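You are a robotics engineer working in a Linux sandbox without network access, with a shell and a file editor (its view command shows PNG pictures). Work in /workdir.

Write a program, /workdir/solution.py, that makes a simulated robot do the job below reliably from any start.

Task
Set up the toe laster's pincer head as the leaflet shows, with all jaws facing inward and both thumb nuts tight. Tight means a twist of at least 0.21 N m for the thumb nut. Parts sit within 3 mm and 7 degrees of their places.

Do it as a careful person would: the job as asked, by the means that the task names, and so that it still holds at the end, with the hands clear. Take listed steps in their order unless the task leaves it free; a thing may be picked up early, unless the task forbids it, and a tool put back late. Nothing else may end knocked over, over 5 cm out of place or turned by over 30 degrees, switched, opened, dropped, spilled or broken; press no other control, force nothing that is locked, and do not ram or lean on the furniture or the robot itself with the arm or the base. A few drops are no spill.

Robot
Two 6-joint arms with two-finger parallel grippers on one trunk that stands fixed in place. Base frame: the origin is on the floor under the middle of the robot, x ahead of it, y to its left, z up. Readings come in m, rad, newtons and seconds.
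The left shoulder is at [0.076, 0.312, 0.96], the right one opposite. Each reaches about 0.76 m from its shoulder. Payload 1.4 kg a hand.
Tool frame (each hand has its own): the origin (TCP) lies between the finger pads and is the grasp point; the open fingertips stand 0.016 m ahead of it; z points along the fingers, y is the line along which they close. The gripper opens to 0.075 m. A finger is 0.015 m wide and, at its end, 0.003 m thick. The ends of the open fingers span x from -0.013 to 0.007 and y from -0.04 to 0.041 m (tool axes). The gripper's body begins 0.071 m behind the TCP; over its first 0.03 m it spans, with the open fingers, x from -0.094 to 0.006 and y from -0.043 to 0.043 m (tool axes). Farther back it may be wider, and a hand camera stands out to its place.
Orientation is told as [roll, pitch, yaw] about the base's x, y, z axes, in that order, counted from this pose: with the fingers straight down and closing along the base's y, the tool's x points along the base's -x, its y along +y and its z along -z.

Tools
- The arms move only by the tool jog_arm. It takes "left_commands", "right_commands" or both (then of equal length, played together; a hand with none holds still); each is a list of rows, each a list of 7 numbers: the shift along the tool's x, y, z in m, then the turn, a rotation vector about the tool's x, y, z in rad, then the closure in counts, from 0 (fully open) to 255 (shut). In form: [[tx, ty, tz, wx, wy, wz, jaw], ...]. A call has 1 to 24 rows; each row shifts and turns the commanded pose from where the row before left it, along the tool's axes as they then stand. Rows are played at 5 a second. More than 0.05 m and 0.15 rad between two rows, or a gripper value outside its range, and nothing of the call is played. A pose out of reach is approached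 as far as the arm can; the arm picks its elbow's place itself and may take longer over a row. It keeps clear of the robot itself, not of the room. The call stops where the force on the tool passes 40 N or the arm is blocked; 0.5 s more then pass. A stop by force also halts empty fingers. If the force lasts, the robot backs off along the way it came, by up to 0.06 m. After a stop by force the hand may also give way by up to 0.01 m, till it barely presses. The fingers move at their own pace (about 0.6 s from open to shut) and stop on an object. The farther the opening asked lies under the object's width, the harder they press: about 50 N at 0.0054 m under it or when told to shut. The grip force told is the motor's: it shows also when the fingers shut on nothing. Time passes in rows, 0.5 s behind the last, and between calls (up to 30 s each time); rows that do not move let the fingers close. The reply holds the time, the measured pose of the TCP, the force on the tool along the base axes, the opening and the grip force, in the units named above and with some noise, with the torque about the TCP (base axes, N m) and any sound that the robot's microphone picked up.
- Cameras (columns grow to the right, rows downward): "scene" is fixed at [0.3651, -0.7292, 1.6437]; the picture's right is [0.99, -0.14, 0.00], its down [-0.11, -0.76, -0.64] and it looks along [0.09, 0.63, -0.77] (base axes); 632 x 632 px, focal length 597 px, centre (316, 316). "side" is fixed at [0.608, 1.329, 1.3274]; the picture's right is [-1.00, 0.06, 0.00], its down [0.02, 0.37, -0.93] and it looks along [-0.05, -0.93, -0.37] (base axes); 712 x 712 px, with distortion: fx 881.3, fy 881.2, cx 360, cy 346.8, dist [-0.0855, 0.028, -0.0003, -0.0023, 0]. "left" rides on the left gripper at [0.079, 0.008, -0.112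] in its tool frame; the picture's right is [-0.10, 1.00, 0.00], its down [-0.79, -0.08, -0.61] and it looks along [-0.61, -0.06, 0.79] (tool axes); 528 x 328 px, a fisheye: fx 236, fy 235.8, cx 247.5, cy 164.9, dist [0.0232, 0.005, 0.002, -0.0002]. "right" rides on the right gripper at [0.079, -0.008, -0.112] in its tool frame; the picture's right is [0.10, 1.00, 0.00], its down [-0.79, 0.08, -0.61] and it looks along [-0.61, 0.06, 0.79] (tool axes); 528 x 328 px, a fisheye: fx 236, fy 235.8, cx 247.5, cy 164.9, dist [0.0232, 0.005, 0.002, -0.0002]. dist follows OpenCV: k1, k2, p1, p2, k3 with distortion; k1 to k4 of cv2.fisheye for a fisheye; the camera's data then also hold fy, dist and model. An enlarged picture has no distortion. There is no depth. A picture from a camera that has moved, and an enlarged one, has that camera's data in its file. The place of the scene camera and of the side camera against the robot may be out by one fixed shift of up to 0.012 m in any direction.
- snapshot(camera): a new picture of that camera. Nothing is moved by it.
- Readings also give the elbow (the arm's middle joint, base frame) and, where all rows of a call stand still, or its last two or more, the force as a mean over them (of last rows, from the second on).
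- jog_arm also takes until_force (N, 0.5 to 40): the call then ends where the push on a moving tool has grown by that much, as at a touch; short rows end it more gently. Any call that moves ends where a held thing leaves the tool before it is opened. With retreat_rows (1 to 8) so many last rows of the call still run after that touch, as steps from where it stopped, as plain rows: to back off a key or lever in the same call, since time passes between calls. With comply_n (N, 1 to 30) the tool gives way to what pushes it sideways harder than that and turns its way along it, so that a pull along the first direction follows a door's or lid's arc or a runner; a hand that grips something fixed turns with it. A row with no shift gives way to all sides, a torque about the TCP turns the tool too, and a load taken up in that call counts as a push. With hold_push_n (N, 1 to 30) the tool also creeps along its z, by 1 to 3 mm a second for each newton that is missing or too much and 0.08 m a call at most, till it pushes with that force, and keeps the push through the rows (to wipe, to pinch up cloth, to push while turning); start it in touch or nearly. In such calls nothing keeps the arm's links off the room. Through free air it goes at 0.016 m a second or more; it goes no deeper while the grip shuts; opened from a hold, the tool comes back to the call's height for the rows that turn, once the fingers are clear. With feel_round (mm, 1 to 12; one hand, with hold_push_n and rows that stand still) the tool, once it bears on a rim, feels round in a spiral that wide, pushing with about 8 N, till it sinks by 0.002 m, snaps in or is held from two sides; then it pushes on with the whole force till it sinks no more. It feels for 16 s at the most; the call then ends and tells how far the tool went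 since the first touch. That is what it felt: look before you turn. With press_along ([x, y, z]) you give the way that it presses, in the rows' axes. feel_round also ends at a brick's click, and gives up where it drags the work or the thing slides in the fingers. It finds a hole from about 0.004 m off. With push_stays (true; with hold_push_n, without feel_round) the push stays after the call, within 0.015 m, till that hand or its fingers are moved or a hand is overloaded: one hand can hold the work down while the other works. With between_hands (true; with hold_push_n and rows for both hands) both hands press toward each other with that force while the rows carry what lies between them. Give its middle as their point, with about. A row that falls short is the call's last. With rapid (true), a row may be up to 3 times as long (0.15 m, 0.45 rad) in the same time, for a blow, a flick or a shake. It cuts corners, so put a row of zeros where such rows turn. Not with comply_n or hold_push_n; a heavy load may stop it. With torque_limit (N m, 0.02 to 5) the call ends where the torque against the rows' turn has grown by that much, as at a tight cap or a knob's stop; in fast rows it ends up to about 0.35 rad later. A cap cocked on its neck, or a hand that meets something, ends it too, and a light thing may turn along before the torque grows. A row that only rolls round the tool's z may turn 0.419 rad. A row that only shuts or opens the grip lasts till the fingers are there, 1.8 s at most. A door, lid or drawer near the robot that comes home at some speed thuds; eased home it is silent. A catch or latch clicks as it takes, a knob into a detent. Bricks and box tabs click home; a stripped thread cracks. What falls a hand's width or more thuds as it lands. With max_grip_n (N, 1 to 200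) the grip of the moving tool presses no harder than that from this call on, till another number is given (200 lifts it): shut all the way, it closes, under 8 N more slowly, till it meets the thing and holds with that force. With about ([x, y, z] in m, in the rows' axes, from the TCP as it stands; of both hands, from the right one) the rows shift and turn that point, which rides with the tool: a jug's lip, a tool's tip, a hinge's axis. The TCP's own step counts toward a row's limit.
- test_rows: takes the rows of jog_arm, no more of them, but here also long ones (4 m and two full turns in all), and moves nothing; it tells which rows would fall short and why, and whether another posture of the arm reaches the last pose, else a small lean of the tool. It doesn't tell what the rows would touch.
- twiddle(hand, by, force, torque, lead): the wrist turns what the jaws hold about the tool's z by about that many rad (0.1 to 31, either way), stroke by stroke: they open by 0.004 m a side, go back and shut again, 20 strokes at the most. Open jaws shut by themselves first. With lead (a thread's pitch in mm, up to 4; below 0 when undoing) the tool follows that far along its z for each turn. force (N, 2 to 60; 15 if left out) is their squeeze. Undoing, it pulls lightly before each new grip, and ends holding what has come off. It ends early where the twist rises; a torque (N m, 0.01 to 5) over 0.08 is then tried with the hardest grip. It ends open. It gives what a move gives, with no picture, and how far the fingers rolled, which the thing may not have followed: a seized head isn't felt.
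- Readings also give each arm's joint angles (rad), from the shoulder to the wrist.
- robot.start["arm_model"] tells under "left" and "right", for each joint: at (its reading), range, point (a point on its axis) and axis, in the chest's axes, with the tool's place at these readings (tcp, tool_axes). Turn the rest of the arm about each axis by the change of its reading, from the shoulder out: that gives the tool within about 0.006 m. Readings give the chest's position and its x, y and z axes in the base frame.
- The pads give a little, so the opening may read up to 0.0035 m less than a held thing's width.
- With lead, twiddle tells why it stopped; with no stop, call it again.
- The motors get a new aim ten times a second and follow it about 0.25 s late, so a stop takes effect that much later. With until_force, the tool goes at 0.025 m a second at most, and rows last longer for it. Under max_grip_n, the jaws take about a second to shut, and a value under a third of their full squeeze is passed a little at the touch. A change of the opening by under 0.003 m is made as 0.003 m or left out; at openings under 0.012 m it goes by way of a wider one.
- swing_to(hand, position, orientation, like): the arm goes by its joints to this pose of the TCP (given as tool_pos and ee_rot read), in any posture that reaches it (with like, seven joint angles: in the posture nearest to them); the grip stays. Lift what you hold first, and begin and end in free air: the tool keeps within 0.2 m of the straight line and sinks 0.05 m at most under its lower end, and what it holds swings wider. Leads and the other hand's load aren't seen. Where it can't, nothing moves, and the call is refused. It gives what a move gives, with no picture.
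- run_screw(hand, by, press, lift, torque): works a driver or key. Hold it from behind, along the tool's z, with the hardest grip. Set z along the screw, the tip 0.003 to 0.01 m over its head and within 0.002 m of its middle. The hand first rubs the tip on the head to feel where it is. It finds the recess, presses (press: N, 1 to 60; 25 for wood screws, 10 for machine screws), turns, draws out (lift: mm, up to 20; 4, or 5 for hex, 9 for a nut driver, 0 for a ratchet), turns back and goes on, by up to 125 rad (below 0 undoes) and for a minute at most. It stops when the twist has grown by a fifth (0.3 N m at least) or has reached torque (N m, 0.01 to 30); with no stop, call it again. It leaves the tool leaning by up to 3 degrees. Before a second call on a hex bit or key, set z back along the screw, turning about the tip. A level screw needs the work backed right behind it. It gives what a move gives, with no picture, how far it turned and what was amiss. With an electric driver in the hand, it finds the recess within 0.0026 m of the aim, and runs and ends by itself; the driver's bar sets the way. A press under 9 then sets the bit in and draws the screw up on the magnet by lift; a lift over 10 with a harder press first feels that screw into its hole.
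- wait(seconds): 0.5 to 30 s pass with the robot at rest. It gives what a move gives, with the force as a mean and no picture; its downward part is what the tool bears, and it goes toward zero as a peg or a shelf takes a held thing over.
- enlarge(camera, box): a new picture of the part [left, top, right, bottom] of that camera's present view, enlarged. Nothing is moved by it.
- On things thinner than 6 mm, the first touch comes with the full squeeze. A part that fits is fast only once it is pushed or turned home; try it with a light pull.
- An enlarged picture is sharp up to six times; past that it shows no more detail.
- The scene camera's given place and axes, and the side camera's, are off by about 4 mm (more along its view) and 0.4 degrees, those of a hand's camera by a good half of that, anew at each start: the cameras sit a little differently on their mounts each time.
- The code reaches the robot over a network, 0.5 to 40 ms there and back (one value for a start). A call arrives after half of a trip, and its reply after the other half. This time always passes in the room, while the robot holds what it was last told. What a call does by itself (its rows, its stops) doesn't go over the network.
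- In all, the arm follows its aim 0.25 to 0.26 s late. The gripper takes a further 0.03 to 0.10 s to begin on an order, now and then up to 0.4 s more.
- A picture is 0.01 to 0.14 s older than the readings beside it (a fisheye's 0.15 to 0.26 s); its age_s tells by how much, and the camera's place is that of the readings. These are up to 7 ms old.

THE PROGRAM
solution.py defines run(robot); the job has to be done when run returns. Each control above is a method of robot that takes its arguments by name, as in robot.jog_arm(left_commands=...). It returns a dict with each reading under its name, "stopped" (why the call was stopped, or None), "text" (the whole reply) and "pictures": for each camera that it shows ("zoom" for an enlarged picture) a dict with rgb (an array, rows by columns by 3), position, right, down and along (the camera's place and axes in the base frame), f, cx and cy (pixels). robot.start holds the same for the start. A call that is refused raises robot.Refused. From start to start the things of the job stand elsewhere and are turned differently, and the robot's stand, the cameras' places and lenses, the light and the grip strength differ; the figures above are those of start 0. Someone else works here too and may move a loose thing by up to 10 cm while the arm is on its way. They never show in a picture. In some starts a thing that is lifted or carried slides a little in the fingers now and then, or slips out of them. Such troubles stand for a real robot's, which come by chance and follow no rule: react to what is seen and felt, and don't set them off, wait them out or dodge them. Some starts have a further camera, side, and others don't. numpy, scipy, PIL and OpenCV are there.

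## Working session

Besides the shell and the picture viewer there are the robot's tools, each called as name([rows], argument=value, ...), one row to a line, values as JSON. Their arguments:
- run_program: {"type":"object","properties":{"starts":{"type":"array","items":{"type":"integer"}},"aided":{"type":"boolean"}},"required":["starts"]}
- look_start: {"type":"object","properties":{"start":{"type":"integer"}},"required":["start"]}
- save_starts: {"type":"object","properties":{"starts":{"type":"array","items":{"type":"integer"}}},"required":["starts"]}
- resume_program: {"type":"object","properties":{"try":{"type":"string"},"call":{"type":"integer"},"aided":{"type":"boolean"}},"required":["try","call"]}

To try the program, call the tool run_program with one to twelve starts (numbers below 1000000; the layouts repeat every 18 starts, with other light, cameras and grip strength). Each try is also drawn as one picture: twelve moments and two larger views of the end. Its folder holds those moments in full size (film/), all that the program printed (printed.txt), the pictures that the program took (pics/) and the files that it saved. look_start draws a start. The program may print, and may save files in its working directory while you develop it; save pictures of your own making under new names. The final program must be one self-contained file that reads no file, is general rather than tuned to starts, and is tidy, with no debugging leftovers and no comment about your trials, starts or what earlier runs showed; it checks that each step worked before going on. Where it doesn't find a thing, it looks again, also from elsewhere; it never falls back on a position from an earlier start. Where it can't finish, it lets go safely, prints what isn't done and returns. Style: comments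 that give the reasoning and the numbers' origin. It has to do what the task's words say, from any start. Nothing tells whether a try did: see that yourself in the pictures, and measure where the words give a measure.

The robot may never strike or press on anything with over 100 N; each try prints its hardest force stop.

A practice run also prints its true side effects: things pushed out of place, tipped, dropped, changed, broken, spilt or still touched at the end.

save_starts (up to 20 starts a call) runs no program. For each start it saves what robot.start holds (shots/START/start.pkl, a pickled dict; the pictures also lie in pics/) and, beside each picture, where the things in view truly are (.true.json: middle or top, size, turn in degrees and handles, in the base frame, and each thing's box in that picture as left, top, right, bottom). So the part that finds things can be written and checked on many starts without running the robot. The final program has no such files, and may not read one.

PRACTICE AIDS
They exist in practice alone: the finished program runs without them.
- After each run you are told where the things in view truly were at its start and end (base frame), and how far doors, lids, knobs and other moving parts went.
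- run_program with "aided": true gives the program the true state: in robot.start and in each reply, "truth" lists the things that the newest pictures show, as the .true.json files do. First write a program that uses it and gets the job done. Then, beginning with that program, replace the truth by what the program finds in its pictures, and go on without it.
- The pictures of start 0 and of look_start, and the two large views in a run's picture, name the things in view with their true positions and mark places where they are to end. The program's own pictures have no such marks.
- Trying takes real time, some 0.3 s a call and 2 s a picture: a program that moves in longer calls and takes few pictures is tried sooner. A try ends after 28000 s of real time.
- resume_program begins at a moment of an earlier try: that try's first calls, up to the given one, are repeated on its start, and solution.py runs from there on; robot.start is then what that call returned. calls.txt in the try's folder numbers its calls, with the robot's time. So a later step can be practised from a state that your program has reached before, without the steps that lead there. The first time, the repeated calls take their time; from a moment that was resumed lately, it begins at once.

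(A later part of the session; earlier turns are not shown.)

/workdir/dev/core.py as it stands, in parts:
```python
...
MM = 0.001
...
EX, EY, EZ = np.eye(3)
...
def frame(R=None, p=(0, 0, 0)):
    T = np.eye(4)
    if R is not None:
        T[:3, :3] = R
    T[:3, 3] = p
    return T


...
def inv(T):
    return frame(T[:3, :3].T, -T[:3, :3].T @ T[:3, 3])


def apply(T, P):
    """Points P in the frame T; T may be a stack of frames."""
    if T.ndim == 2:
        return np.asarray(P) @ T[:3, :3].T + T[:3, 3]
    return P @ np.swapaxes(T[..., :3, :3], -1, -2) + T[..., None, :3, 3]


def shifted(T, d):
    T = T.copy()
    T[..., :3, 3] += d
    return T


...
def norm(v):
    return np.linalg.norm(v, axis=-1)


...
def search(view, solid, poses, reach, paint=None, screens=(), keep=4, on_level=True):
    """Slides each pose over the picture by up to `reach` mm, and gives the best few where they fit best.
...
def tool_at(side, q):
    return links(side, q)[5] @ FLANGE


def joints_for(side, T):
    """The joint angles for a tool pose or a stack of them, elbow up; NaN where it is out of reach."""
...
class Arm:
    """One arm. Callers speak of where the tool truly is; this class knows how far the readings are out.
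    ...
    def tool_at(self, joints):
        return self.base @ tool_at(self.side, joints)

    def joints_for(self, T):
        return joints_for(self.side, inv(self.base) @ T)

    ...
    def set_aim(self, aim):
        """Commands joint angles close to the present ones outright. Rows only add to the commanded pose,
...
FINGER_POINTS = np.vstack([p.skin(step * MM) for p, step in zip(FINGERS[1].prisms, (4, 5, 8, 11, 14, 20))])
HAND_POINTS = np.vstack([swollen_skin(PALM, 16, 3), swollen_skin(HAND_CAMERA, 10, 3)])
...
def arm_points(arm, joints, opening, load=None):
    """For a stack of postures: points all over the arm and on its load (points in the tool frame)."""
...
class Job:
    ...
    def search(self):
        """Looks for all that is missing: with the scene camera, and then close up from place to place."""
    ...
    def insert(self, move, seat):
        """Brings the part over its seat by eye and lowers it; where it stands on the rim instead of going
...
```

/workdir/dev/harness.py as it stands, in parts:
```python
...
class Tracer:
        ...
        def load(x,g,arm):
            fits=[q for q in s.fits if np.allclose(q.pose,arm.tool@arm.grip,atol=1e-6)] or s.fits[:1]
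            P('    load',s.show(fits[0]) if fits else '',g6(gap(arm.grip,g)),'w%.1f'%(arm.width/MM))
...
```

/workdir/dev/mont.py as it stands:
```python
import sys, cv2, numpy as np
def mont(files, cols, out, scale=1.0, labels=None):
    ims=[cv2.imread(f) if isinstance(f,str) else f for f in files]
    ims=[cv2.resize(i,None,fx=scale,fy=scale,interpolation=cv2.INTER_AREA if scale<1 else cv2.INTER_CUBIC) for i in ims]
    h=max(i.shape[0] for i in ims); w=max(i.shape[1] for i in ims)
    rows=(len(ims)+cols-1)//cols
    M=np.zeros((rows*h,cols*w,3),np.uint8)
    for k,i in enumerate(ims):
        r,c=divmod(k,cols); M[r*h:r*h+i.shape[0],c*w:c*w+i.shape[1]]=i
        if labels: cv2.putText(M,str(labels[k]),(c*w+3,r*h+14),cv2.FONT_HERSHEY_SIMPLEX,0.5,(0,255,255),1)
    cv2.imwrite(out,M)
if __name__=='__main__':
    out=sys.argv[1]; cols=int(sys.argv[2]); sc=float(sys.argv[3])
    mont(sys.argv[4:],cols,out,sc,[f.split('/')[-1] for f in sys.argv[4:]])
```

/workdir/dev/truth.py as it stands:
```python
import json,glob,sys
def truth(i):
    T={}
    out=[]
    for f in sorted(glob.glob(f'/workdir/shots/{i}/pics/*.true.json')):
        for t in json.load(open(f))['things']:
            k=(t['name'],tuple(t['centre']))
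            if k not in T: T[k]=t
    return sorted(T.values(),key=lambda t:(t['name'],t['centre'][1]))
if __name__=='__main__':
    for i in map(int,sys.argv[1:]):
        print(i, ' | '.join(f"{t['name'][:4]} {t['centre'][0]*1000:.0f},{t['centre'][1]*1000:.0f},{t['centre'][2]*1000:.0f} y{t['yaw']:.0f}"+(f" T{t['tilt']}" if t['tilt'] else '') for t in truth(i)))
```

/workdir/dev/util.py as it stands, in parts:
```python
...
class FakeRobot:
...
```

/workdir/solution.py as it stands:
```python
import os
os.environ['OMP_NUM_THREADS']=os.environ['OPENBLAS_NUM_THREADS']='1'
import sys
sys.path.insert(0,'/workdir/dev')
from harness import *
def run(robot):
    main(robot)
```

```bash
cd /workdir; cat src/g_world.py
```

```text
# ================================================================ seeing the bench

class FixedCamera:
    def __init__(self, robot, name):
        self.robot, self.name, self.lens = robot, name, robot.start['pictures'][name]
        self.pose = told_pose(self.lens)
        self.bench_colour, self.bench_samples = None, []

    def whole(self):
        h, w = self.lens['rgb'].shape[:2]
        return self.enlarged([0, 0, w, h])

    def look(self, point, radius):
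        c, lens = apply(inv(self.pose), point), self.lens
        xy = c[:2] / max(c[2], 0.01)
        u, v = [lens['cx'], lens['cy']] + lens['f'] * xy * (1 + lens.get('dist', [0])[0] * xy @ xy)
        box = box_around(u, v, lens['f'] * radius / norm(c), lens)
        return box and self.enlarged(box)

    def enlarged(self, box):
        view = View(self.robot.enlarge(camera=self.name, box=box)['pictures']['zoom'], self.pose)
        view.camera = self
        return view


BENCH_CELLS = np.mgrid[0.16:0.8:0.025, -0.7:0.71:0.025, BENCH + 0.012:1].reshape(3, -1).T
UNKNOWN = BENCH + 0.085     # no loose part is taller: the height to keep to while some are not found
ON_BENCH = leeway([20, 20, 0.7], [0.3, 0.3, 20])    # a thing that rests on the bench can only slide and turn
IN_SOCKET = leeway(1.5, 1.5)
FOUND = 0.45        # the score at which a thing counts as found where nothing was known of it
SURE = 0.22         # the score that bears it out where it was expected


class World:
    """What is known of the things on the bench, and the ways to find out more."""

    def __init__(self, robot):
        self.arms = [Arm(robot, side) for side in MIRROR]
        self.cameras = [FixedCamera(robot, name) for name in ('scene', 'side') if name in robot.start['pictures']]
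        self.seats = leaflet_steps()
        self.things, self.head, self.leaflet = [], None, None
        self.leads = []     # (colour, place, weight): where a thing was last, or a patch that no shape has fitted
        self.unseen = np.ones(len(BENCH_CELLS))
        self.trodden = []   # where things have stood: there is bench between them

    def missing(self):
        wanted = [seat.kind for seat in self.seats] + [HOLDER] * 2
        return [kind for kind in dict.fromkeys(wanted) if sum(t.kind is kind for t in self.things) < wanted.count(kind)]

    def forget(self, thing):
        self.things.remove(thing)
        self.leads.append((thing.kind.colour, np.r_[thing.middle[:2], BENCH + 0.015], 2))
        self.unseen = np.maximum(self.unseen, 0.1 + ramp(norm((BENCH_CELLS - thing.middle)[:, :2]), 0.25, 0.08))

    def ground(self):
        """The outline of what is surely bench."""
        self.trodden = np.vstack([*self.trodden] + [apply(T, solid.corners)[:, :2] for solid, T in self.solids()])
        self.trodden = self.trodden[ConvexHull(self.trodden).vertices]
        return self.trodden

    def solids(self, but=None):
        held = [arm.load for arm in self.arms]
        return [(t.kind.solid, t.pose) for t in self.things if t is not but and t not in held]

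    def screens(self, view, but=None):
        """All known solids that show in the picture."""
        solids = self.solids(but) + [(TRUNK, np.eye(4))]
        for arm in self.arms:
            solids += arm.hand(arm.tool) if view.camera is arm else arm.body(arm.joints)
            if arm.load not in (None, but):
                solids.append((arm.load.kind.solid, arm.tool @ arm.grip))
        eye, axis = view.pose[:3, 3], view.rays(view.size / 2)
        field = np.arccos((view.rays(view.size * [[0, 0], [0, 1], [1, 0], [1, 1]]) @ axis).min())

        def shows(solid, T):
            to = apply(T, solid.middle) - eye
            return norm(to) < solid.radius or np.arccos(unit(to) @ axis) < field + np.arcsin(solid.radius / norm(to))
        return [pair for pair in solids if shows(*pair)]

    def learn_bench_colour(self, view):
        """From the bare bench round the head."""
        P = apply(self.head.pose, np.mgrid[-0.2:0.15:0.015, -0.45:0.45:0.015, 0:1].reshape(3, -1).T)
        P = P[view.within(view.project(P))]
        P = P[~hidden(P + MM * EZ, view.pose[:3, 3], self.screens(view))]
        u, v = view.project(P).astype(int).T
        view.camera.bench_samples += list(np.log(view.soft[v, u] + 8))
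        if view.camera.bench_samples:
            view.camera.bench_colour = np.median(view.camera.bench_samples, 0)

    @staticmethod
    def paint(view, colour):
        """How much each pixel has the colour. Exposure, shade and glare differ from place to place, so
        pixels are told against the bench within some 50 mm of them."""
        if not view.paints:
            tone = np.log(view.soft + 8) - view.camera.bench_colour.astype(np.float32)
            r, g, b = np.moveaxis(tone[4::8, 4::8], -1, 0)
            bench = np.exp(-0.5 * (((r - g) / 0.06) ** 2 + ((g - b) / 0.06) ** 2 + (g / 0.4) ** 2))
            spread = min(0.05 * view.scale(view.on_level(view.size / 2, BENCH)) / 8, 25)
            near = cv2.GaussianBlur(np.dstack([r * bench, g * bench, b * bench, bench]), (0, 0), spread)
            r, g, b = np.moveaxis(tone - cv2.resize(near[..., :3] / (near[..., 3:] + 0.01), tuple(view.size)), -1, 0)
            view.paints['tones'] = r - g, g - b, g
        if colour not in view.paints:
            view.paints[colour] = COLOURS[colour](*view.paints['tones']).astype(np.float32)
        return view.paints[colour]

    def judge(self, view, kind, fit, screens):
        """Scores a fit from 0 to 1 by its edges, by the colour within it, and by the lack of it round it."""
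        middle, eye = apply(fit.pose, kind.solid.middle), view.pose[:3, 3]
        shape = view.silhouette(kind.solid, fit.pose, painted_only=True)
        width = max(3, int(4 * MM * view.scale(middle)))
        rim = cv2.dilate(shape.astype(np.uint8), np.ones((2 * width + 1,) * 2, np.uint8)) > view.silhouette(kind.solid, fit.pose)
        shares = []
        for mask in (shape, rim):
            v, u = np.nonzero(mask)
            v, u = v[::len(v) // 300 + 1], u[::len(u) // 300 + 1]
            seen = ~hidden(eye + view.rays(np.c_[u, v]) * norm(middle - eye), eye, screens)
            shares.append(self.paint(view, kind.colour)[v, u][seen].sum() / (seen.sum() + 10))
        fit.kind, fit.fill = kind, shares[0] - shares[1]
        fit.score = fit.match * fit.points / (fit.points + 15) * (0.35 + 0.65 * ramp(fit.fill, 0, 0.6))
        return fit

    def spot(self, view, kind, poses, reach, but=None, prior=ON_BENCH, keep=4):
        """The best fit of the kind in the picture, within `reach` mm of any of these poses."""
        screens, fits = self.screens(view, but), [Fit(poses[0])]
        for T in search(view, kind.solid, poses, reach, self.paint(view, kind.colour), screens, keep):
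            fits.append(self.judge(view, kind, refine([view], kind.solid, T, prior, screens, reach=4), screens))
        return max(fits, key=lambda fit: fit.score)

    # ---- the fixtures

    def find_head(self, camera):
        """Its blue paint gives it away: no other patch of that size on the bench has it."""
        view = camera.whole()
        r, g, b = np.moveaxis(np.log(view.soft + 4), -1, 0)
        blue = (ramp(b - r, 0.3, 0.6) * ramp(b - g, 0.1, 0.25)).astype(np.float32)
        grid = np.moveaxis(np.mgrid[0.15:0.9:0.005, -0.6:0.6:0.005, 0:1][..., 0], 0, -1) + (BENCH + 0.012) * EZ
        uv = view.project(grid).astype(np.float32)
        share = cv2.blur(cv2.remap(blue, uv[..., 0], uv[..., 1], cv2.INTER_LINEAR), (52, 52))
        at = grid[np.unravel_index(share.argmax(), share.shape)] * [1, 1, 0] + BENCH * EZ
        screens = self.screens(view)
        poses = search(view, HEAD.solid, [frame(rot_z(a * DEG), at) for a in range(-30, 31, 5)], 60, blue, screens, 2)
        return max([refine([view], HEAD.solid, T, leeway([20, 20, 5], [0.5, 0.5, 5]), screens, 10) for T in poses]
                   + [Fit(frame(None, at))], key=lambda fit: fit.match)

    def sight_head(self, view, shift, turn):
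        """The head as this picture has it, taken to be within so many mm and degrees of where it is known."""
        screens, T = self.screens(view, self.head), self.head.pose
        poses = [T]
        if shift > 5:
            eye, axis = view.pose[:3, 3], view.pose[:3, 2]
            rolls = np.arange(-(turn // 2), turn // 2 + 1) * 2 * DEG
            poses = search(view, HEAD.solid, [nudged(T, np.r_[0, 0, 0, axis * a], eye) for a in rolls], shift,
                           None, screens, 2, on_level=False) or poses
            poses = [refine([view], HEAD.solid, P, leeway(shift, turn), screens, 14).pose for P in poses]
        return max((refine([view], HEAD.solid, P, leeway(shift, turn), screens, 3) for P in poses), key=lambda fit: fit.match)

    def anchor(self, camera):
        """Sets a fixed camera's place right by the head, so that it and the arms agree."""
        view = camera.look(self.head.middle, 0.2)
        fit = view and self.sight_head(view, 20, 0.5)
        if fit and fit.match > 0.35:
            camera.pose = self.head.pose @ inv(fit.pose) @ camera.pose
        self.learn_bench_colour(camera.whole())

    def sight_leaflet(self, camera):
        """It stands somewhere behind the head and faces the robot. Tells whether this camera sees it."""
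        view, best = camera.whole(), Fit(np.eye(4))
        self.learn_bench_colour(view)
        if camera.bench_colour is None:
            return False
        screens = self.screens(view, self.leaflet)
        poses = [self.head.pose @ level(x, 0, 0, turn) for x in (200, 330) for turn in range(-24, 25, 4)]
        for T in search(view, LEAFLET.solid, poses, 200, self.paint(view, 'white'), screens):
            for reach in (25, 8):
                fit = refine([view], LEAFLET.solid, T, leeway([40, 40, 4], [0.5, 0.5, 5]), screens, reach)
                T = fit.pose
            best = max(best, self.judge(view, LEAFLET, fit, screens), key=lambda fit: fit.score)
        if best.score > FOUND:
            self.leaflet.pose = best.pose
        return best.score > FOUND

    # ---- loose things

    def sight(self, camera, thing, all_turns=False):
        """The thing as that camera has it, if it is about where it was known to be. all_turns: it may also
        have been taken for turned otherwise, as a pincer's front for its back."""
        kind = thing.kind
        view = camera.look(thing.middle, kind.solid.radius + 0.02)
        if view is None:
            return Fit(thing.pose)

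        def turned(turns):
            return [nudged(thing.pose, np.r_[0, 0, 0, 0, 0, a * DEG], thing.middle) for a in turns]
        prior = leeway([20, 20, 2.5], [1, 1, 20]) if abs(thing.pose[2, 2]) > 0.995 else leeway(4, 4)
        fit = self.spot(view, kind, turned((0, -7, 7)), 14, thing, prior)
        if len(kind.alike) > 2:
            fit.pose = fit.pose @ level(0, 0, 0, heading(inv(fit.pose) @ thing.pose) / DEG)
        elif all_turns:
            other = self.spot(view, kind, turned(range(20, 341, 10)), 14, thing, prior)
            fit = other if other.score > 1.1 * fit.score else fit
        return fit

    def in_plain_view(self, camera, thing):
        """Would most of the thing show to that fixed camera, if it were there?"""
        view = camera.look(thing.middle, thing.kind.solid.radius + 0.02)
        counts = [len(view.edge_points(thing.kind.solid, thing.pose, screens)[0]) for screens in (self.screens(view, thing), ())] if view else [0, 0]
        return counts[0] > 0.7 * counts[1]

    def patches(self, view, kinds):
        """Pixels in the middle of the patches that could be one of these kinds, the likeliest first."""
        colour = kinds[0].colour
        paint = self.paint(view, colour).copy()
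        if colour == 'wood':
            paint = np.maximum(paint, 0.6 * self.paint(view, 'black'))     # a holder is half hidden by its pincers
        familiar = self.paint(view, 'bench') > 0.5
        for solid, T in self.screens(view):
            mask, known = view.silhouette(solid, T), COLOUR_OF.get(solid)
            familiar |= mask & (known is not None)
            # The robot and the leaflet have all kinds of colours; grey steel passes for cream or wood.
            if known in (None, 'white', colour) or (known == 'blue' and colour == 'wood'):
                paint[cv2.dilate(mask.astype(np.uint8), np.ones((5, 5), np.uint8)) > 0] = 0
        solid_paint = cv2.morphologyEx((paint > 0.4).astype(np.uint8), cv2.MORPH_OPEN, np.ones((3, 3), np.uint8))
        count, labels, stats, middles = cv2.connectedComponentsWithStats(solid_paint)
        strength = np.bincount(labels.ravel(), paint.ravel(), count) / stats[:, 4].clip(1)
        ranked = []
        for k in range(1, count):
            at = view.on_level(middles[k], BENCH + 0.015)
            area = stats[k, 4] / view.scale(at) ** 2
            likeness = strength[k] * max(min(area / kind.patch_area, kind.patch_area / area) for kind in kinds)
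            # The floor and the next bench have such colours too; this bench is told by what lies round the patch.
            ring = np.round(middles[k] + arc(1, 1, 0, 6, 24) * (np.sqrt(stats[k, 4]) + 0.015 * view.scale(at))).astype(int)
            ring = ring[view.within(ring, 0)]
            if likeness > 0.06 and 0.12 < at[0] < 0.9 and abs(at[1]) < 0.8 and familiar[ring[:, 1], ring[:, 0]].sum() > 7:
                ranked.append((likeness, middles[k]))
        return [uv for _, uv in sorted(ranked, key=lambda pair: -pair[0])]

    def identify(self, view, kind, poses, ray, relief, prior, keep):
        """The best fit of a kind whose colour lies on that line of sight. Each of the poses is slid along
        that line till it rests on what is there."""
        if not len(poses):
            return Fit(np.eye(4))
        poses, skin = np.array(poses), kind.solid.skin(7)
        line = view.pose[:3, 3] + np.arange(0.05, 3, 0.002)[:, None] * ray
        poses[:, :3, 3] = line[np.argmax(relief.over(line) < 0.012)] - poses[:, :3, :3] @ kind.patch_middle
        for _ in range(3):
            gaps = np.percentile(relief.over(apply(poses, skin)), 2, axis=1)
            poses[:, :3, 3] -= gaps[:, None] * ray / ray[2]
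        return self.spot(view, kind, list(poses), 4 + 600 * kind.solid.radius, prior=prior, keep=keep)

    def could_rest(self, fit):
        """Does it lie on something, and if it is not flat on the bench, is there something to lean on?"""
        P, relief = apply(fit.pose, fit.kind.solid.skin(4)), Relief(self.solids())
        lowest = np.percentile(relief.over(P), 1)
        flat = max(T[2, :3] @ fit.pose[2, :3] for T in fit.kind.rests) > np.cos(7 * DEG) and abs(P[:, 2].min() - BENCH) < 4 * MM
        return flat or (-12 * MM < lowest < 4 * MM and not Relief(self.solids(), 0).clear(P, (6, 5)) and P[:, 2].min() < UNKNOWN + 0.02)

    def examine(self, view, kinds, ray):
        """Which of the kinds lies on that line of sight, and how? Most things stand upright on the bench.
        Only a hand camera is near enough to tell the height of one that doesn't, by its size."""
        bench, relief, loose = Relief([]), Relief(self.solids()), leeway(6, 10)
        trials = [(lambda kind: kind.turned(kind.rests[:1], 6 if kind.solid.radius > 0.07 else 15), bench, ON_BENCH, 5),
                  (lambda kind: kind.turned(kind.rests[1:], 6 if kind.solid.radius > 0.07 else 15), bench, ON_BENCH, 5)]
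        if view.camera in self.arms:
            trials += [(lambda kind: kind.turned(kind.rests, 15), relief, loose, 6), (lambda kind: kind.askew, relief, loose, 16)]
        best = Fit(np.eye(4))
        for poses, ground, prior, keep in trials:
            for kind in kinds if best.score < 0.62 else ():
                fit = self.identify(view, kind, poses(kind), ray, ground, prior, keep)
                if prior is loose and fit.score:
                    fit = self.spot(view, kind, [fit.pose], 1, prior=loose)
                # Freedom to tilt makes any fit a little better, so it has to win clearly.
                if fit.score > best.score * (1.1 if prior is loose else 1) and self.could_rest(fit):
                    best = fit
        return best

    def scan(self, view):
        """Looks closely at the patches in the picture that have the colour of a missing thing."""
        for colour in ('wood', 'green', 'cream', 'red', 'yellow', 'black'):
            if colour == 'black':
                self.scan_holders(view.camera)
            tried = []
            # From afar, a black patch is best taken for a pincer in a holder while one of those is missing.
            while len(tried) < 3 and not (colour == 'black' and HOLDER in self.missing() and view.camera not in self.arms):
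                kinds = [kind for kind in self.missing() if kind.colour == colour]
                patches = [uv for uv in (kinds and self.patches(view, kinds)) if all(norm(uv - t) > 4 for t in tried)]
                if not patches:
                    break
                at = view.on_level(patches[0], BENCH + 0.015)
                close = view.camera.look(at, 1.5 * max(kind.solid.radius for kind in kinds) + 0.01)
                fit = self.examine(close, kinds, view.rays(patches[0])) if close else Fit(np.eye(4))
                if fit.score > FOUND and (view.camera in self.arms or fit.pose[2, 2] > 0.99 or fit.kind is PLATE):
                    self.things.append(Thing(fit.kind, fit.pose))
                else:
                    tried.append(patches[0])
                    self.leads.append((colour, at, 0.3 + 3 * fit.score))
        shown = view.within(view.project(BENCH_CELLS), 20) & ~hidden(BENCH_CELLS, view.pose[:3, 3], self.screens(view))
        self.unseen[shown] *= 0.2

    def likeliest_place(self):
        """Where to look next for what is missing: at a lead, or on bench that no picture has shown."""
        colours = [kind.colour for kind in self.missing()]
        self.leads = sorted((lead for lead in self.leads if lead[0] in colours), key=lambda lead: lead[2])
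        # Parts are laid out round the head, where the arms reach.
        reach = np.min([norm((BENCH_CELLS - shoulder(side))[:, :2]) for side in MIRROR], 0)
        odds = self.unseen * ramp(reach, 0.72, 0.55) * (Relief(self.solids()).over(BENCH_CELLS) > 0)
        odds *= ramp(norm(BENCH_CELLS - self.head.middle), 0.62, 0.2)
        around = np.exp(-norm(BENCH_CELLS[:, None] - BENCH_CELLS) ** 2 / 0.06 ** 2) @ odds * (odds > 0.3 * odds.max())
        if self.leads and self.leads[-1][2] > min(around.max() / 4, 0.9):
            at = self.leads[-1][1]
            self.leads = [lead for lead in self.leads if norm(lead[1] - at) > 0.05]
            return at
        self.unseen[around.argmax()] *= 0.2
        return BENCH_CELLS[around.argmax()]

    def scan_holders(self, camera):
        """The side pincers stand in a row, one behind the other, so their patches tell little; their
        shape is tried all along the holders' middle lines."""
        for holder in [t for t in self.things if t.kind is HOLDER]:
            view = SIDE in self.missing() and camera.look(holder.middle + 0.03 * EZ, 0.11)
            while view and SIDE in self.missing():
                poses = [holder.pose @ level(0, y, IN_HOLDER, turn) for y in range(-80, 81, 5) for turn in (0, 180)]
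                poses = [T for T in poses if all(norm((t.pose - T)[:2, 3]) > 0.025 for t in self.things if t.kind is SIDE)]
                fit = self.spot(view, SIDE, poses, 2, prior=IN_SOCKET, keep=6)
                if fit.score < 0.9 * FOUND:
                    break
                self.things.append(Thing(SIDE, fit.pose))
```

```bash
cd /workdir/dev; cat > probe_trunk.py <<'EOF'
import os
os.environ['OMP_NUM_THREADS']=os.environ['OPENBLAS_NUM_THREADS']='1'
import sys,re
sys.path.insert(0,'/workdir/dev')
from harness import *
def run(robot):
    out=open('o.txt','w');res=[]
    arm=Arm(robot,'right');arm.set_aim(arm.q)
    rng=np.random.default_rng(1)
    T0=tool_at('right',arm.aim)
    for n in range(70):
        while True:
            R=ATTITUDES[rng.integers(len(ATTITUDES))][:3,:3] if n else DOWN
            z=rng.choice([0.755,0.795,0.83]);y=rng.uniform(-0.1,0.05);w=rng.choice([0,0.03,0.06])
            Ts=[frame(R,(0.33,y,0.93)),frame(R,(0.33,y,z))]+[frame(R,(0.33-0.008*k,y,z)) for k in range(1,23)]
            q=joints_for('right',np.array(Ts))
            if np.isfinite(q).all() and np.minimum(q-LOW,HIGH-q).min()>0.05 and q[:,2].min()>0.45: break
        jaw=int(255*(1-w/OPEN));rows=[];T=T0
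        for N in Ts: rows.append([*map(float,gap(inv(T)@N,np.eye(4))),jaw]);T=N
        r=robot.test_rows(right_commands=rows)
        res.append((Ts,w,r['text']))
        if n<3: print(r['text'][:900],file=out)
    pickle.dump(res,open('res.pkl','wb'))
EOF
cp probe_trunk.py ../solution.py
```

```text
(no output)
```

run_program(starts=[119], aided=true)

```text
start 119: the program ran to its end; ended at 1 s after 71 calls; force stops 0; side effects: none; picture: runs/041_start119/film.png
truly, at the start (base frame, m): toe pincer middle [0.238, -0.145, 0.777], turned -144.0 degrees; corner pincer middle [0.184, 0.035, 0.777], turned 43.0 degrees; corner pincer middle [0.323, -0.497, 0.777], turned 37.0 degrees; side pincer middle [0.212, 0.261, 0.783], turned -83.0 degrees; side pincer middle [0.243, -0.266, 0.783], turned -82.0 degrees; side pincer middle [0.223, 0.169, 0.783], turned -83.0 degrees; side pincer middle [0.229, 0.124, 0.783], turned -83.0 degrees; insole pad middle [0.4, 0.387, 0.75], turned 156.0 degrees; last guide middle [0.449, -0.217, 0.759], turned -118.0 degrees; wiper plate middle [0.385, 0.163, 0.745], turned 107.0 degrees; wiper plate middle [0.42, -0.377, 0.745], turned 90.0 degrees; thumb nut middle [0.568, -0.093, 0.748], turned 70.0 degrees; thumb nut middle [0.568, -0.201, 0.748], turned 132.0 degrees; pincer holder middle [0.225, 0.193, 0.75], turned -83.0 degrees; pincer holder middle [0.254, -0.32, 0.75], turned -82.0 degrees
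truly, at the end (base frame, m): toe pincer middle [0.238, -0.145, 0.777], turned -144.0 degrees; corner pincer middle [0.184, 0.035, 0.777], turned 43.0 degrees; corner pincer middle [0.323, -0.497, 0.777], turned 37.0 degrees; side pincer middle [0.212, 0.261, 0.783], turned -83.0 degrees; side pincer middle [0.243, -0.266, 0.783], turned -82.0 degrees; side pincer middle [0.223, 0.169, 0.783], turned -83.0 degrees; side pincer middle [0.229, 0.124, 0.783], turned -83.0 degrees; insole pad middle [0.4, 0.387, 0.75], turned 156.0 degrees; last guide middle [0.449, -0.217, 0.759], turned -118.0 degrees; wiper plate middle [0.385, 0.163, 0.745], turned 107.0 degrees; wiper plate middle [0.42, -0.377, 0.745], turned 90.0 degrees; thumb nut middle [0.568, -0.093, 0.748], turned 70.0 degrees; thumb nut middle [0.568, -0.201, 0.748], turned 132.0 degrees; pincer holder middle [0.225, 0.193, 0.75], turned -83.0 degrees; pincer holder middle [0.254, -0.32, 0.75], turned -82.0 degrees
```

```bash
cd /workdir; cat runs/041_start119/o.txt | cut -c1-900
```

```text
right hand would fall short: row 14, 15, 16, 17, 18, 19, 20, 21, 22, 23, 24 (row 14: the arm would meet the other arm; short by 0.007 m and 0.0 rad; no clear posture reaches the last pose from here)
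right hand would fall short: row 14, 15, 16, 17, 18, 19, 20, 21, 22, 23, 24 (row 14: the arm would meet the robot's body; short by 0.006 m and 0.0 rad; no clear posture reaches the last pose from here)
right hand would fall short: row 7, 8, 9, 10, 11, 12, 13, 14, 15, 16, 17, 18, 19, 20, 21, 22, 23, 24 (row 7: the arm would meet the robot's body; short by 0.007 m and 0.0 rad; no clear posture reaches the last pose from here)
```

```bash
cd /workdir/dev; cat > an_trunk.py <<'EOF'
from util import *
import re
res=pickle.load(open('/workdir/runs/041_start119/res.pkl','rb'))
arm=Arm(FakeRobot(11),'right');arm.errors[:]=0
def dist(P,x1=0.166):
    lo=np.array([-.073,-.42,.79]);hi=np.array([x1,.42,.87])
    d=np.maximum(lo-P,P-hi);return np.where((d>0).any(-1),norm(np.maximum(d,0)),d.max(-1))
rows=[]
for Ts,w,text in res:
    m=re.search(r'\(row (\d+): ([^;]*); short by ([\d.]+)',text)
    if not m: print('none',text[:80]);continue
    k=int(m[1])-1;T=shifted(Ts[k],float(m[3])*EX) 
    P=arm_points(arm,joints_for('right',T[None]),w)[0];d=dist(P);i=d.argmin();nf=2*len(FINGER_POINTS)
    pt=apply(inv(T),P[i])/MM
    rows.append((d[i]/MM,m[2][-12:],k,'x%.0f z%.0f w%.0f'%(T[0,3]/MM,T[2,3]/MM,w/MM),'finger' if i<nf else 'hand' if i<nf+len(HAND_POINTS) else 'arm',pt.round(0),(P[i]/MM).round(0)))
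for r in sorted(rows,key=lambda r:r[0]): print('%.0f'%r[0],*r[1:])
EOF
python3 an_trunk.py
```

```text
-30 robot's body 19 x194 z830 w30 hand [ 106.   23. -105.] [ 54. -37. 840.]
-26 robot's body 10 x261 z795 w60 hand [ 106.   23. -142.] [ 140. -167.  819.]
-26 robot's body 1 x348 z755 w30 arm [ -98.   27. -202.] [ 140. -115.  841.]
-25 robot's body 10 x266 z755 w30 hand [ 101.   23. -142.] [ 141. -175.  815.]
-24 robot's body 10 x264 z795 w0 hand [ 106.   23. -134.] [141. -93. 846.]
-24 robot's body 7 x293 z755 w0 arm [  16.    1. -181.] [135. -75. 846.]
-22 robot's body 9 x269 z830 w60 hand [ 106.   23. -120.] [ 144. -150.  846.]
-20 robot's body 8 x278 z755 w0 hand [ 106.   23. -134.] [146. -72. 848.]
-18 robot's body 15 x221 z795 w30 hand [ 106.   23. -120.] [ 148. -178.  848.]
-17 robot's body 19 x191 z830 w60 hand [ 106.  -23. -105.] [ 111. -128.  853.]
-17 robot's body 15 x222 z755 w0 hand [ 106.   23. -120.] [ 149. -163.  841.]
-16 robot's body 11 x259 z755 w60 arm [ -29.   58. -160.] [150. -76. 850.]
-15 robot's body 4 x316 z830 w0 hand [ 106.    8. -142.] [149. -81. 855.]
-15 robot's body 10 x267 z755 w30 hand [-99.  45. -96.] [151. -34. 815.]
-15 robot's body 15 x225 z830 w30 hand [ 106.    8. -105.] [ 145. -221.  855.]
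-14 robot's body 11 x255 z755 w30 hand [ 106.  -23. -105.] [152. -18. 853.]
-13 robot's body 6 x297 z755 w30 hand [ 106.  -23. -142.] [153. -38. 852.]
-13 robot's body 18 x203 z795 w0 hand [ 106.   23. -105.] [153. -97. 837.]
-13 robot's body 3 x318 z755 w60 arm [  11.  -24. -202.] [153. -93. 850.]
-12 robot's body 18 x201 z755 w0 hand [ 106.   23. -113.] [ 153. -205.  802.]
-12 robot's body 16 x221 z755 w30 hand [ 101.   23. -142.] [ 151. -140.  802.]
-11 robot's body 3 x318 z755 w30 hand [  90.   23. -142.] [155.  23. 803.]
-11 robot's body 22 x170 z795 w30 hand [  69.  -23. -105.] [ 135. -136.  859.]
-10 robot's body 20 x189 z830 w30 hand [ 106.  -23. -105.] [ 136. -120.  860.]
-9 robot's body 11 x260 z755 w30 hand [ 106.  -23. -134.] [157. -55. 859.]
-9 robot's body 11 x260 z755 w30 hand [ 106.  -23. -134.] [ 157. -128.  859.]
-9 robot's body 5 x302 z830 w60 hand [-99.  45. -96.] [157.  36. 830.]
-8 robot's body 7 x289 z795 w0 hand [-99.  45. -96.] [158. -51. 840.]
-7 robot's body 18 x205 z795 w60 hand [ 106.   23. -105.] [159. -82. 862.]
-6 robot's body 7 x289 z795 w0 hand [-99.  45. -96.] [160.  36. 848.]
-6 robot's body 10 x266 z755 w0 hand [ 106.  -18. -142.] [ 160. -133.  861.]
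-6 robot's body 8 x284 z755 w0 arm [ -64.   57. -160.] [160. -85. 864.]
-5 robot's body 22 x171 z830 w0 hand [ 10. -37. -96.] [ 161. -145.  855.]
-5 robot's body 22 x171 z830 w60 hand [ 10. -37. -66.] [ 161. -120.  863.]
-4 robot's body 13 x240 z830 w60 finger [-62.  49. -42.] [162. -45. 866.]
-4 robot's body 13 x240 z830 w60 finger [-62.  49. -43.] [ 162. -106.  866.]
-4 robot's body 8 x284 z755 w60 arm [ -67.   56. -160.] [ 159. -117.  866.]
-3 robot's body 18 x199 z795 w60 hand [  69.  -23. -105.] [128. -98. 867.]
-2 robot's body 19 x191 z795 w0 hand [  91.  -23. -105.] [152. -85. 868.]
-1 robot's body 18 x199 z795 w0 hand [ 106.  -23. -105.] [ 119. -187.  869.]
0 robot's body 11 x256 z795 w60 finger [-86.  54. -57.] [166. -66. 869.]
1 robot's body 18 x200 z795 w60 finger [  7. -54. -57.] [ 167. -152.  834.]
1 robot's body 12 x246 z795 w30 hand [-90.  45. -54.] [166. -71. 871.]
3 robot's body 11 x260 z795 w0 hand [-73.  45. -96.] [168.   3. 872.]
3 robot's body 8 x280 z755 w0 hand [-99.  45. -96.] [169.   4. 839.]
5 robot's body 11 x259 z830 w0 hand [-73.  45. -54.] [168.  -6. 874.]
5 robot's body 17 x208 z830 w60 finger [ 7. 33. 16.] [171. -56. 826.]
6 robot's body 11 x256 z830 w30 hand [  1.  45. -84.] [171. -38. 873.]
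6 robot's body 7 x291 z830 w0 hand [-90.  45. -84.] [169.  49. 875.]
7 robot's body 13 x240 z755 w0 hand [ 10.  45. -96.] [173. -72. 837.]
8 robot's body 19 x192 z795 w30 hand [ 10. -45. -54.] [174. -63. 845.]
9 robot's body 15 x224 z830 w30 finger [-53.  32. -37.] [175.  14. 872.]
9 robot's body 16 x220 z830 w0 hand [ 10.  45. -54.] [175. -59. 868.]
9 robot's body 12 x245 z755 w30 hand [-99.  45. -96.] [175. -23. 858.]
9 robot's body 12 x247 z795 w30 hand [-16.  45. -96.] [ 175. -100.  869.]
10 robot's body 10 x264 z755 w30 hand [-99.  45. -96.] [176. -18. 867.]
15 robot's body 17 x209 z795 w0 hand [ 10.  45. -54.] [ 181. -129.  847.]
16 robot's body 17 x208 z795 w30 hand [-99. -45. -54.] [ 182. -202.  806.]
16 robot's body 16 x213 z755 w0 hand [ 10.  45. -54.] [182. -82. 814.]
30 he other arm 13 x241 z795 w30 hand [ 101.   23. -105.] [140.  66. 900.]
82 he other arm 0 x394 z930 w60 arm [ -99.   25. -160.] [206. -20. 942.]
85 he other arm 1 x415 z830 w30 hand [ 106.   23. -142.] [249. -30. 887.]
89 he other arm 0 x362 z930 w60 hand [ 106.   23. -105.] [213. -19. 946.]
90 he other arm 0 x380 z930 w30 hand [ 106.   23. -105.] [234.  86. 929.]
92 he other arm 0 x383 z930 w60 hand [-99.  45. -96.] [240. -69. 924.]
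134 he other arm 0 x345 z930 w60 hand [-99.  45. -54.] [237.  12. 984.]
159 he shoulder) 0 x413 z930 w30 hand [-99.  45. -66.] [315.  20. 927.]
168 he other arm 0 x365 z930 w0 hand [  1.  45. -54.] [304.  15. 965.]
195 he shoulder) 0 x475 z930 w0 hand [-99. -45. -96.] [345. 106. 947.]
nan he other arm 0 x422 z930 w60 finger [nan nan nan] [nan nan nan]
```

```bash
cd /workdir; n=$(grep -n 'FILL wiper' runs/040_start125/o.txt | head -1 | cut -d: -f1); tail -n +$n runs/040_start125/o.txt | grep -v -E '^      v|head m' | head -64 | cut -c1-125
```

```text
FILL wiper plate #465 t563 r754
  way wiper plate left [543 160 740]y28 cost 3.4 tilt 40>40 w48 seat #465 t563 r756
    sight wiper plate v098 s0.78 m0.82 f0.93 n270 [1.4 0.0 2.9 -0.1 -0.4 0.0]
      line 1 [0.7 1.2 -0.1 -0.2 -0.2 -0.0] F [-1 0 0]
      line 1 [0.7 -0.1 0.5 -0.3 -0.2 -0.3] F [-1 1 1]
      settle 1 [0.7 0.0 0.7 -0.2 0.2 0.1] F [-2 1 -0]
      line 1 [16.4 -5.2 19.1 -1.2 -3.9 0.1] F [0 0 -5]
    load v099 s0.77 m0.83 f0.86 n210 [0.3 0.2 1.1 0.1 -1.1 -0.2] w47.9
  way wiper plate left held cost 0.7 tilt 40>39 w48 seat #478 t583 r773
    load v100 s0.45 m0.48 f0.65 n208 [-1.8 0.1 -0.1 0.5 0.7 0.2] w47.9
      line 1 [6.8 -1.5 4.6 -0.7 -1.7 0.7] F [1 -2 1]
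      settle 0 [6.1 -4.7 4.8 -1.4 -1.2 0.3] F [-2 4 -2]
    load v102 s0.80 m0.85 f0.67 n207 [0.5 0.0 -2.5 -0.2 5.2 -0.1] w47.9
      line 1 [5.9 -3.6 3.0 -1.3 -1.5 0.7] F [-0 0 0]
      settle 0 [2.8 -2.7 3.1 -0.8 -0.4 0.0] F [-2 3 -3]
      sink 0.0 [0.4 -0.2 1.6 -0.4 -0.0 -0.0] F [0 -0 -0]
    load v104 s0.69 m0.91 f0.63 n46 [1.8 -0.0 2.6 0.4 17.4 -0.6] w47.9
      line 1 [0.8 0.8 13.0 -0.1 -0.8 0.3] F [3 -2 -4]
    load v106 s0.66 m0.91 f0.56 n48 [0.0 -0.1 0.0 0.1 -0.3 -0.2] w47.9
      line 1 [-2.3 -0.7 20.2 0.6 -2.2 0.3] F [6 -4 -5]
      settle 0 [2.5 -0.3 4.8 -0.6 -0.4 0.7] F [-2 0 -3]
    load v108 s0.35 m0.43 f0.46 n223 [2.3 6.9 -15.2 0.7 5.0 -0.8] w47.9
      line 1 [9.7 -7.2 12.4 -3.3 -2.8 1.3] F [-0 2 -0]
      settle 0 [1.6 -3.3 3.0 -0.7 -0.8 0.2] F [1 -1 -2]
      sink 3.0 [-1.1 0.1 -3.0 0.3 -0.1 0.1] F [0 -0 1]
    load v110 s0.11 m0.34 f-0.14 n178 [0.0 0.0 0.0 0.0 0.0 0.0] w47.9
      line 1 [2.7 -3.2 10.9 -1.1 -0.8 0.1] F [0 -0 -3]
    load v112 s0.10 m0.30 f-0.17 n190 [0.0 0.0 0.0 0.0 0.0 0.0] w47.9
      line 1 [3.8 -3.9 8.7 -1.1 -1.3 0.6] F [1 0 -2]
      settle 1 [-0.0 -0.1 0.6 0.1 -0.1 0.0] F [2 -3 -2]
    load v114 s0.12 m0.32 f0.03 n216 [0.0 0.0 0.0 0.0 0.0 0.0] w47.9
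      settle 0 [1.0 -1.4 2.1 -0.2 -0.5 0.1] F [0 -0 -1]
      sink 2.2 [-0.5 -0.1 -2.2 0.1 -0.1 0.2] F [-0 -1 2]
    load v116 s0.11 m0.34 f-0.12 n177 [0.0 0.0 0.0 0.0 0.0 0.0] w47.9
      line 1 [2.2 -3.0 9.4 -1.0 -0.7 0.0] F [1 -0 -3]
    load v118 s0.10 m0.29 f-0.13 n184 [0.0 0.0 0.0 0.0 0.0 0.0] w47.9
      line 1 [1.3 -3.9 9.7 -1.2 -0.8 -0.4] F [2 -2 -2]
      settle 0 [1.4 -2.6 2.8 -0.5 -0.6 -0.1] F [-0 2 -2]
    load v120 s0.12 m0.30 f0.09 n216 [0.0 0.0 0.0 0.0 0.0 0.0] w47.9
      settle 0 [0.7 0.9 1.0 0.5 -0.3 0.5] F [-0 1 -2]
      sink 2.9 [-1.4 0.7 -2.9 0.3 0.2 -0.1] F [-2 2 3]
    load v122 s0.11 m0.34 f-0.12 n180 [0.0 0.0 0.0 0.0 0.0 0.0] w47.9
      line 1 [0.7 -1.5 10.1 -0.8 -0.8 0.2] F [1 -1 -2]
    load v124 s0.09 m0.27 f-0.12 n181 [0.0 0.0 0.0 0.0 0.0 0.0] w47.9
      line 1 [4.3 -2.2 7.7 -1.0 -1.2 0.5] F [1 -0 -2]
      settle 0 [3.8 -5.7 5.4 -2.0 -0.8 -0.1] F [1 -2 -3]
    load v126 s0.10 m0.29 f-0.14 n199 [0.0 0.0 0.0 0.0 0.0 0.0] w47.9
      line 1 [3.4 -3.9 5.8 -1.2 -1.1 0.3] F [0 0 -2]
      settle 0 [3.4 -3.4 6.3 -0.9 -1.0 0.3] F [1 -1 -3]
      sink 2.8 [-1.1 0.3 -2.8 0.2 0.4 -0.1] F [-2 1 2]
    load v128 s0.10 m0.31 f-0.14 n177 [0.0 0.0 0.0 0.0 0.0 0.0] w47.9
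      line 1 [1.1 -2.1 10.8 -0.7 -0.7 0.2] F [1 -0 -2]
    load v130 s0.11 m0.33 f-0.14 n185 [0.0 0.0 0.0 0.0 0.0 0.0] w47.9
      line 1 [1.7 -4.9 10.1 -1.6 -0.6 -0.3] F [1 -2 -1]
      settle 0 [3.3 -4.2 6.2 -1.1 -1.1 0.4] F [0 -0 -3]
    load v132 s0.08 m0.25 f-0.08 n194 [0.0 0.0 0.0 0.0 0.0 0.0] w47.9
      line 1 [4.6 -5.2 5.7 -1.5 -1.3 0.4] F [-0 1 -2]
      settle 0 [3.4 -3.4 6.4 -1.1 -1.0 0.4] F [-1 2 -2]
      sink 2.0 [-0.9 0.3 -2.0 0.1 0.4 0.1] F [0 1 1]
    load v134 s0.10 m0.32 f-0.09 n180 [0.0 0.0 0.0 0.0 0.0 0.0] w47.9
      line 1 [1.1 -2.2 10.8 -0.9 -0.6 0.0] F [-0 1 -2]
    load v136 s0.09 m0.29 f-0.12 n178 [0.0 0.0 0.0 0.0 0.0 0.0] w47.9
      line 1 [3.5 0.8 8.4 -0.5 -0.9 0.9] F [1 0 -2]
      settle 0 [4.5 -2.5 6.6 -1.2 -1.2 1.0] F [1 -2 -3]
```

```bash
cd /workdir; for r in 039_start13 039_start7 040_start108 040_start112 040_start118 040_start123; do echo == $r; awk '/FILL wiper/{p=1} /FILL thumb/{p=0} p' runs/$r/o.txt | grep -E 'FILL|way |Setback|PUSH|sink' | cut -c1-112 | awk '/sink/{n++;next}{if(n)print "   sinks",n;n=0;print}END{if(n)print "   sinks",n}' | head -24; done
```

```text
== 039_start13
FILL wiper plate #558 t764 r1035
  way wiper plate left [565 208 740]y139 cost 6.6 tilt 0>0 w50 stop [513 310 740]y-100 #558 t764 r1037
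  way wiper plate left held cost 8.8 tilt 1>1 w50 stop [513 310 740]y-100 #571 t787 r1058
  way wiper plate left [512 310 740]y-100 cost 1.8 tilt 0>0 w48 seat #580 t801 r1078
  way wiper plate left held cost 0.0 tilt 0>0 w48 seat #590 t818 r1091
   sinks 1
FILL wiper plate #614 t838 r1117
  way wiper plate right [470 -467 750]y15T180 cost 1.8 tilt 0>0 w48 seat #614 t838 r1118
  way wiper plate right held cost 0.6 tilt 0>0 w48 seat #626 t858 r1134
   sinks 1
== 039_start7
FILL wiper plate #453 t610 r845
  way wiper plate left [455 368 740]y-170 cost 6.8 tilt 0>0 w48 stop [467 150 740]y80 #453 t610 r849
  way wiper plate left held cost 5.4 tilt 1>1 w48 stop [467 150 740]y80 #464 t630 r867
  way wiper plate left [466 148 740]y80 cost 2.4 tilt 10>10 w48 seat #471 t642 r883
  way wiper plate left held cost 0.7 tilt 17>17 w48 seat #482 t661 r900
   sinks 1
FILL wiper plate #508 t687 r938
  way wiper plate right [466 -478 750]y50T180 cost 1.9 tilt 0>0 w48 seat #508 t687 r939
  way wiper plate right held cost 0.0 tilt 1>1 w48 seat #523 t708 r957
   sinks 1
== 040_start108
FILL wiper plate #519 t708 r854
  way wiper plate left [667 346 740]y129 cost 15.8 tilt 50>50 w48 stop [551 176 740]y100 #519 t708 r855
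Setback: the fingers missed the wiper plate.
  PUSH wiper plate left [668 347 741]y130 -> [607 323 741]y113 cost 2.8 tool [672 421 760]y30T145 #543 t744 r892
  PUSH wiper plate left [649 339 740]y124 -> [589 317 740]y107 cost 2.6 tool [660 415 759]y30T145 #559 t780 r927
  PUSH wiper plate left [643 333 740]y121 -> [582 312 740]y105 cost 2.6 tool [656 406 760]y-30T145 #576 t820 r97
  way wiper plate left [617 329 740]y113 cost 10.0 tilt 40>40 w50 stop [512 292 740]y0 #588 t851 r999
  way wiper plate left held cost 6.9 tilt 40>40 w50 stop [512 292 740]y0 #605 t872 r1017
  way wiper plate left [510 292 740]y0 cost 3.4 tilt 40>40 w48 seat #613 t885 r1032
  way wiper plate left held cost 0.7 tilt 40>40 w48 seat #621 t896 r1043
   sinks 1
Setback: the wiper plate does not sit in its place.
  way wiper plate right [557 66 834]y0 cost 4.3 tilt 49>50 w48 seat #668 t945 r1097
  way wiper plate right held cost 1.9 tilt 64>66 w48 seat #681 t964 r1112
   sinks 10
Setback: the wiper plate does not go into its place.
  way wiper plate right held cost 4.3 tilt 68>68 w48 seat #975 t1191 r1419
   sinks 2
Setback: the wiper plate has slipped out.
Setback: no grip takes the wiper plate to its place.
Setback: no grip takes the wiper plate to its place.
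Setback: no grip takes the wiper plate to its place.
  way wiper plate left [566 88 847]y-6T8 cost 5.5 tilt 32>40 w48 seat #1092 t1363 r1655
  way wiper plate left held cost 3.6 tilt 32>40 w48 seat #1105 t1388 r1677
== 040_start112
FILL wiper plate #451 t561 r748
  way wiper plate left [564 224 740]y-46 cost 2.6 tilt 20>20 w48 seat #451 t561 r750
  way wiper plate left held cost 0.2 tilt 19>19 w48 seat #464 t584 r771
   sinks 1
FILL wiper plate #494 t608 r803
  way wiper plate right [385 -536 750]y62T180 cost 1.8 tilt 0>0 w48 seat #494 t608 r805
Setback: the wiper plate is not where it was.
  way wiper plate right [337 -609 750]y-159T180 cost 1.8 tilt 0>0 w48 seat #508 t629 r827
  way wiper plate right held cost 0.0 tilt 1>1 w48 seat #518 t646 r842
   sinks 1
== 040_start118
FILL wiper plate #717 t1005 r1196
  way wiper plate left [775 255 740]y-170 cost 16.1 tilt 40>40 w50 stop [605 134 740]y140 #717 t1005 r1196
  way wiper plate left held cost 13.4 tilt 39>39 w50 stop [605 134 740]y140 #731 t1031 r1215
  way wiper plate left [602 135 740]y140 cost 10.0 tilt 30>30 w48 stop [551 136 740]y100 #740 t1043 r1226
  way wiper plate left held cost 11.9 tilt 29>29 w48 stop [551 136 740]y100 #749 t1053 r1235
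  way wiper plate left [548 136 740]y100 cost 4.6 tilt 50>50 w50 seat #758 t1063 r1245
  way wiper plate left held cost 1.2 tilt 49>49 w50 seat #772 t1083 r1261
   sinks 2
Setback: the wiper plate does not sit in its place.
  way wiper plate right [502 12 847]y0T8 cost 1.6 tilt 33>40 w48 seat #860 t1200 r1393
  way wiper plate right held cost 1.3 tilt 34>40 w48 seat #873 t1224 r1410
   sinks 1
FILL wiper plate #904 t1246 r1442
  way wiper plate right [500 -474 750]y45T180 cost 2.4 tilt 10>10 w48 seat #904 t1246 r1442
  way wiper plate right held cost 0.7 tilt 10>10 w48 seat #915 t1261 r1454
   sinks 1
== 040_start123
FILL wiper plate #470 t628 r807
  way wiper plate left [598 451 740]y-95 cost 2.2 tilt 0>0 w48 seat #470 t628 r810
  way wiper plate left held cost 0.0 tilt 0>0 w48 seat #489 t659 r834
   sinks 1
FILL wiper plate #514 t678 r862
  way wiper plate right [367 -395 750]y38T180 cost 1.8 tilt 0>0 w48 seat #514 t678 r864
  way wiper plate right held cost 0.0 tilt 1>1 w48 seat #525 t696 r879
   sinks 1
```

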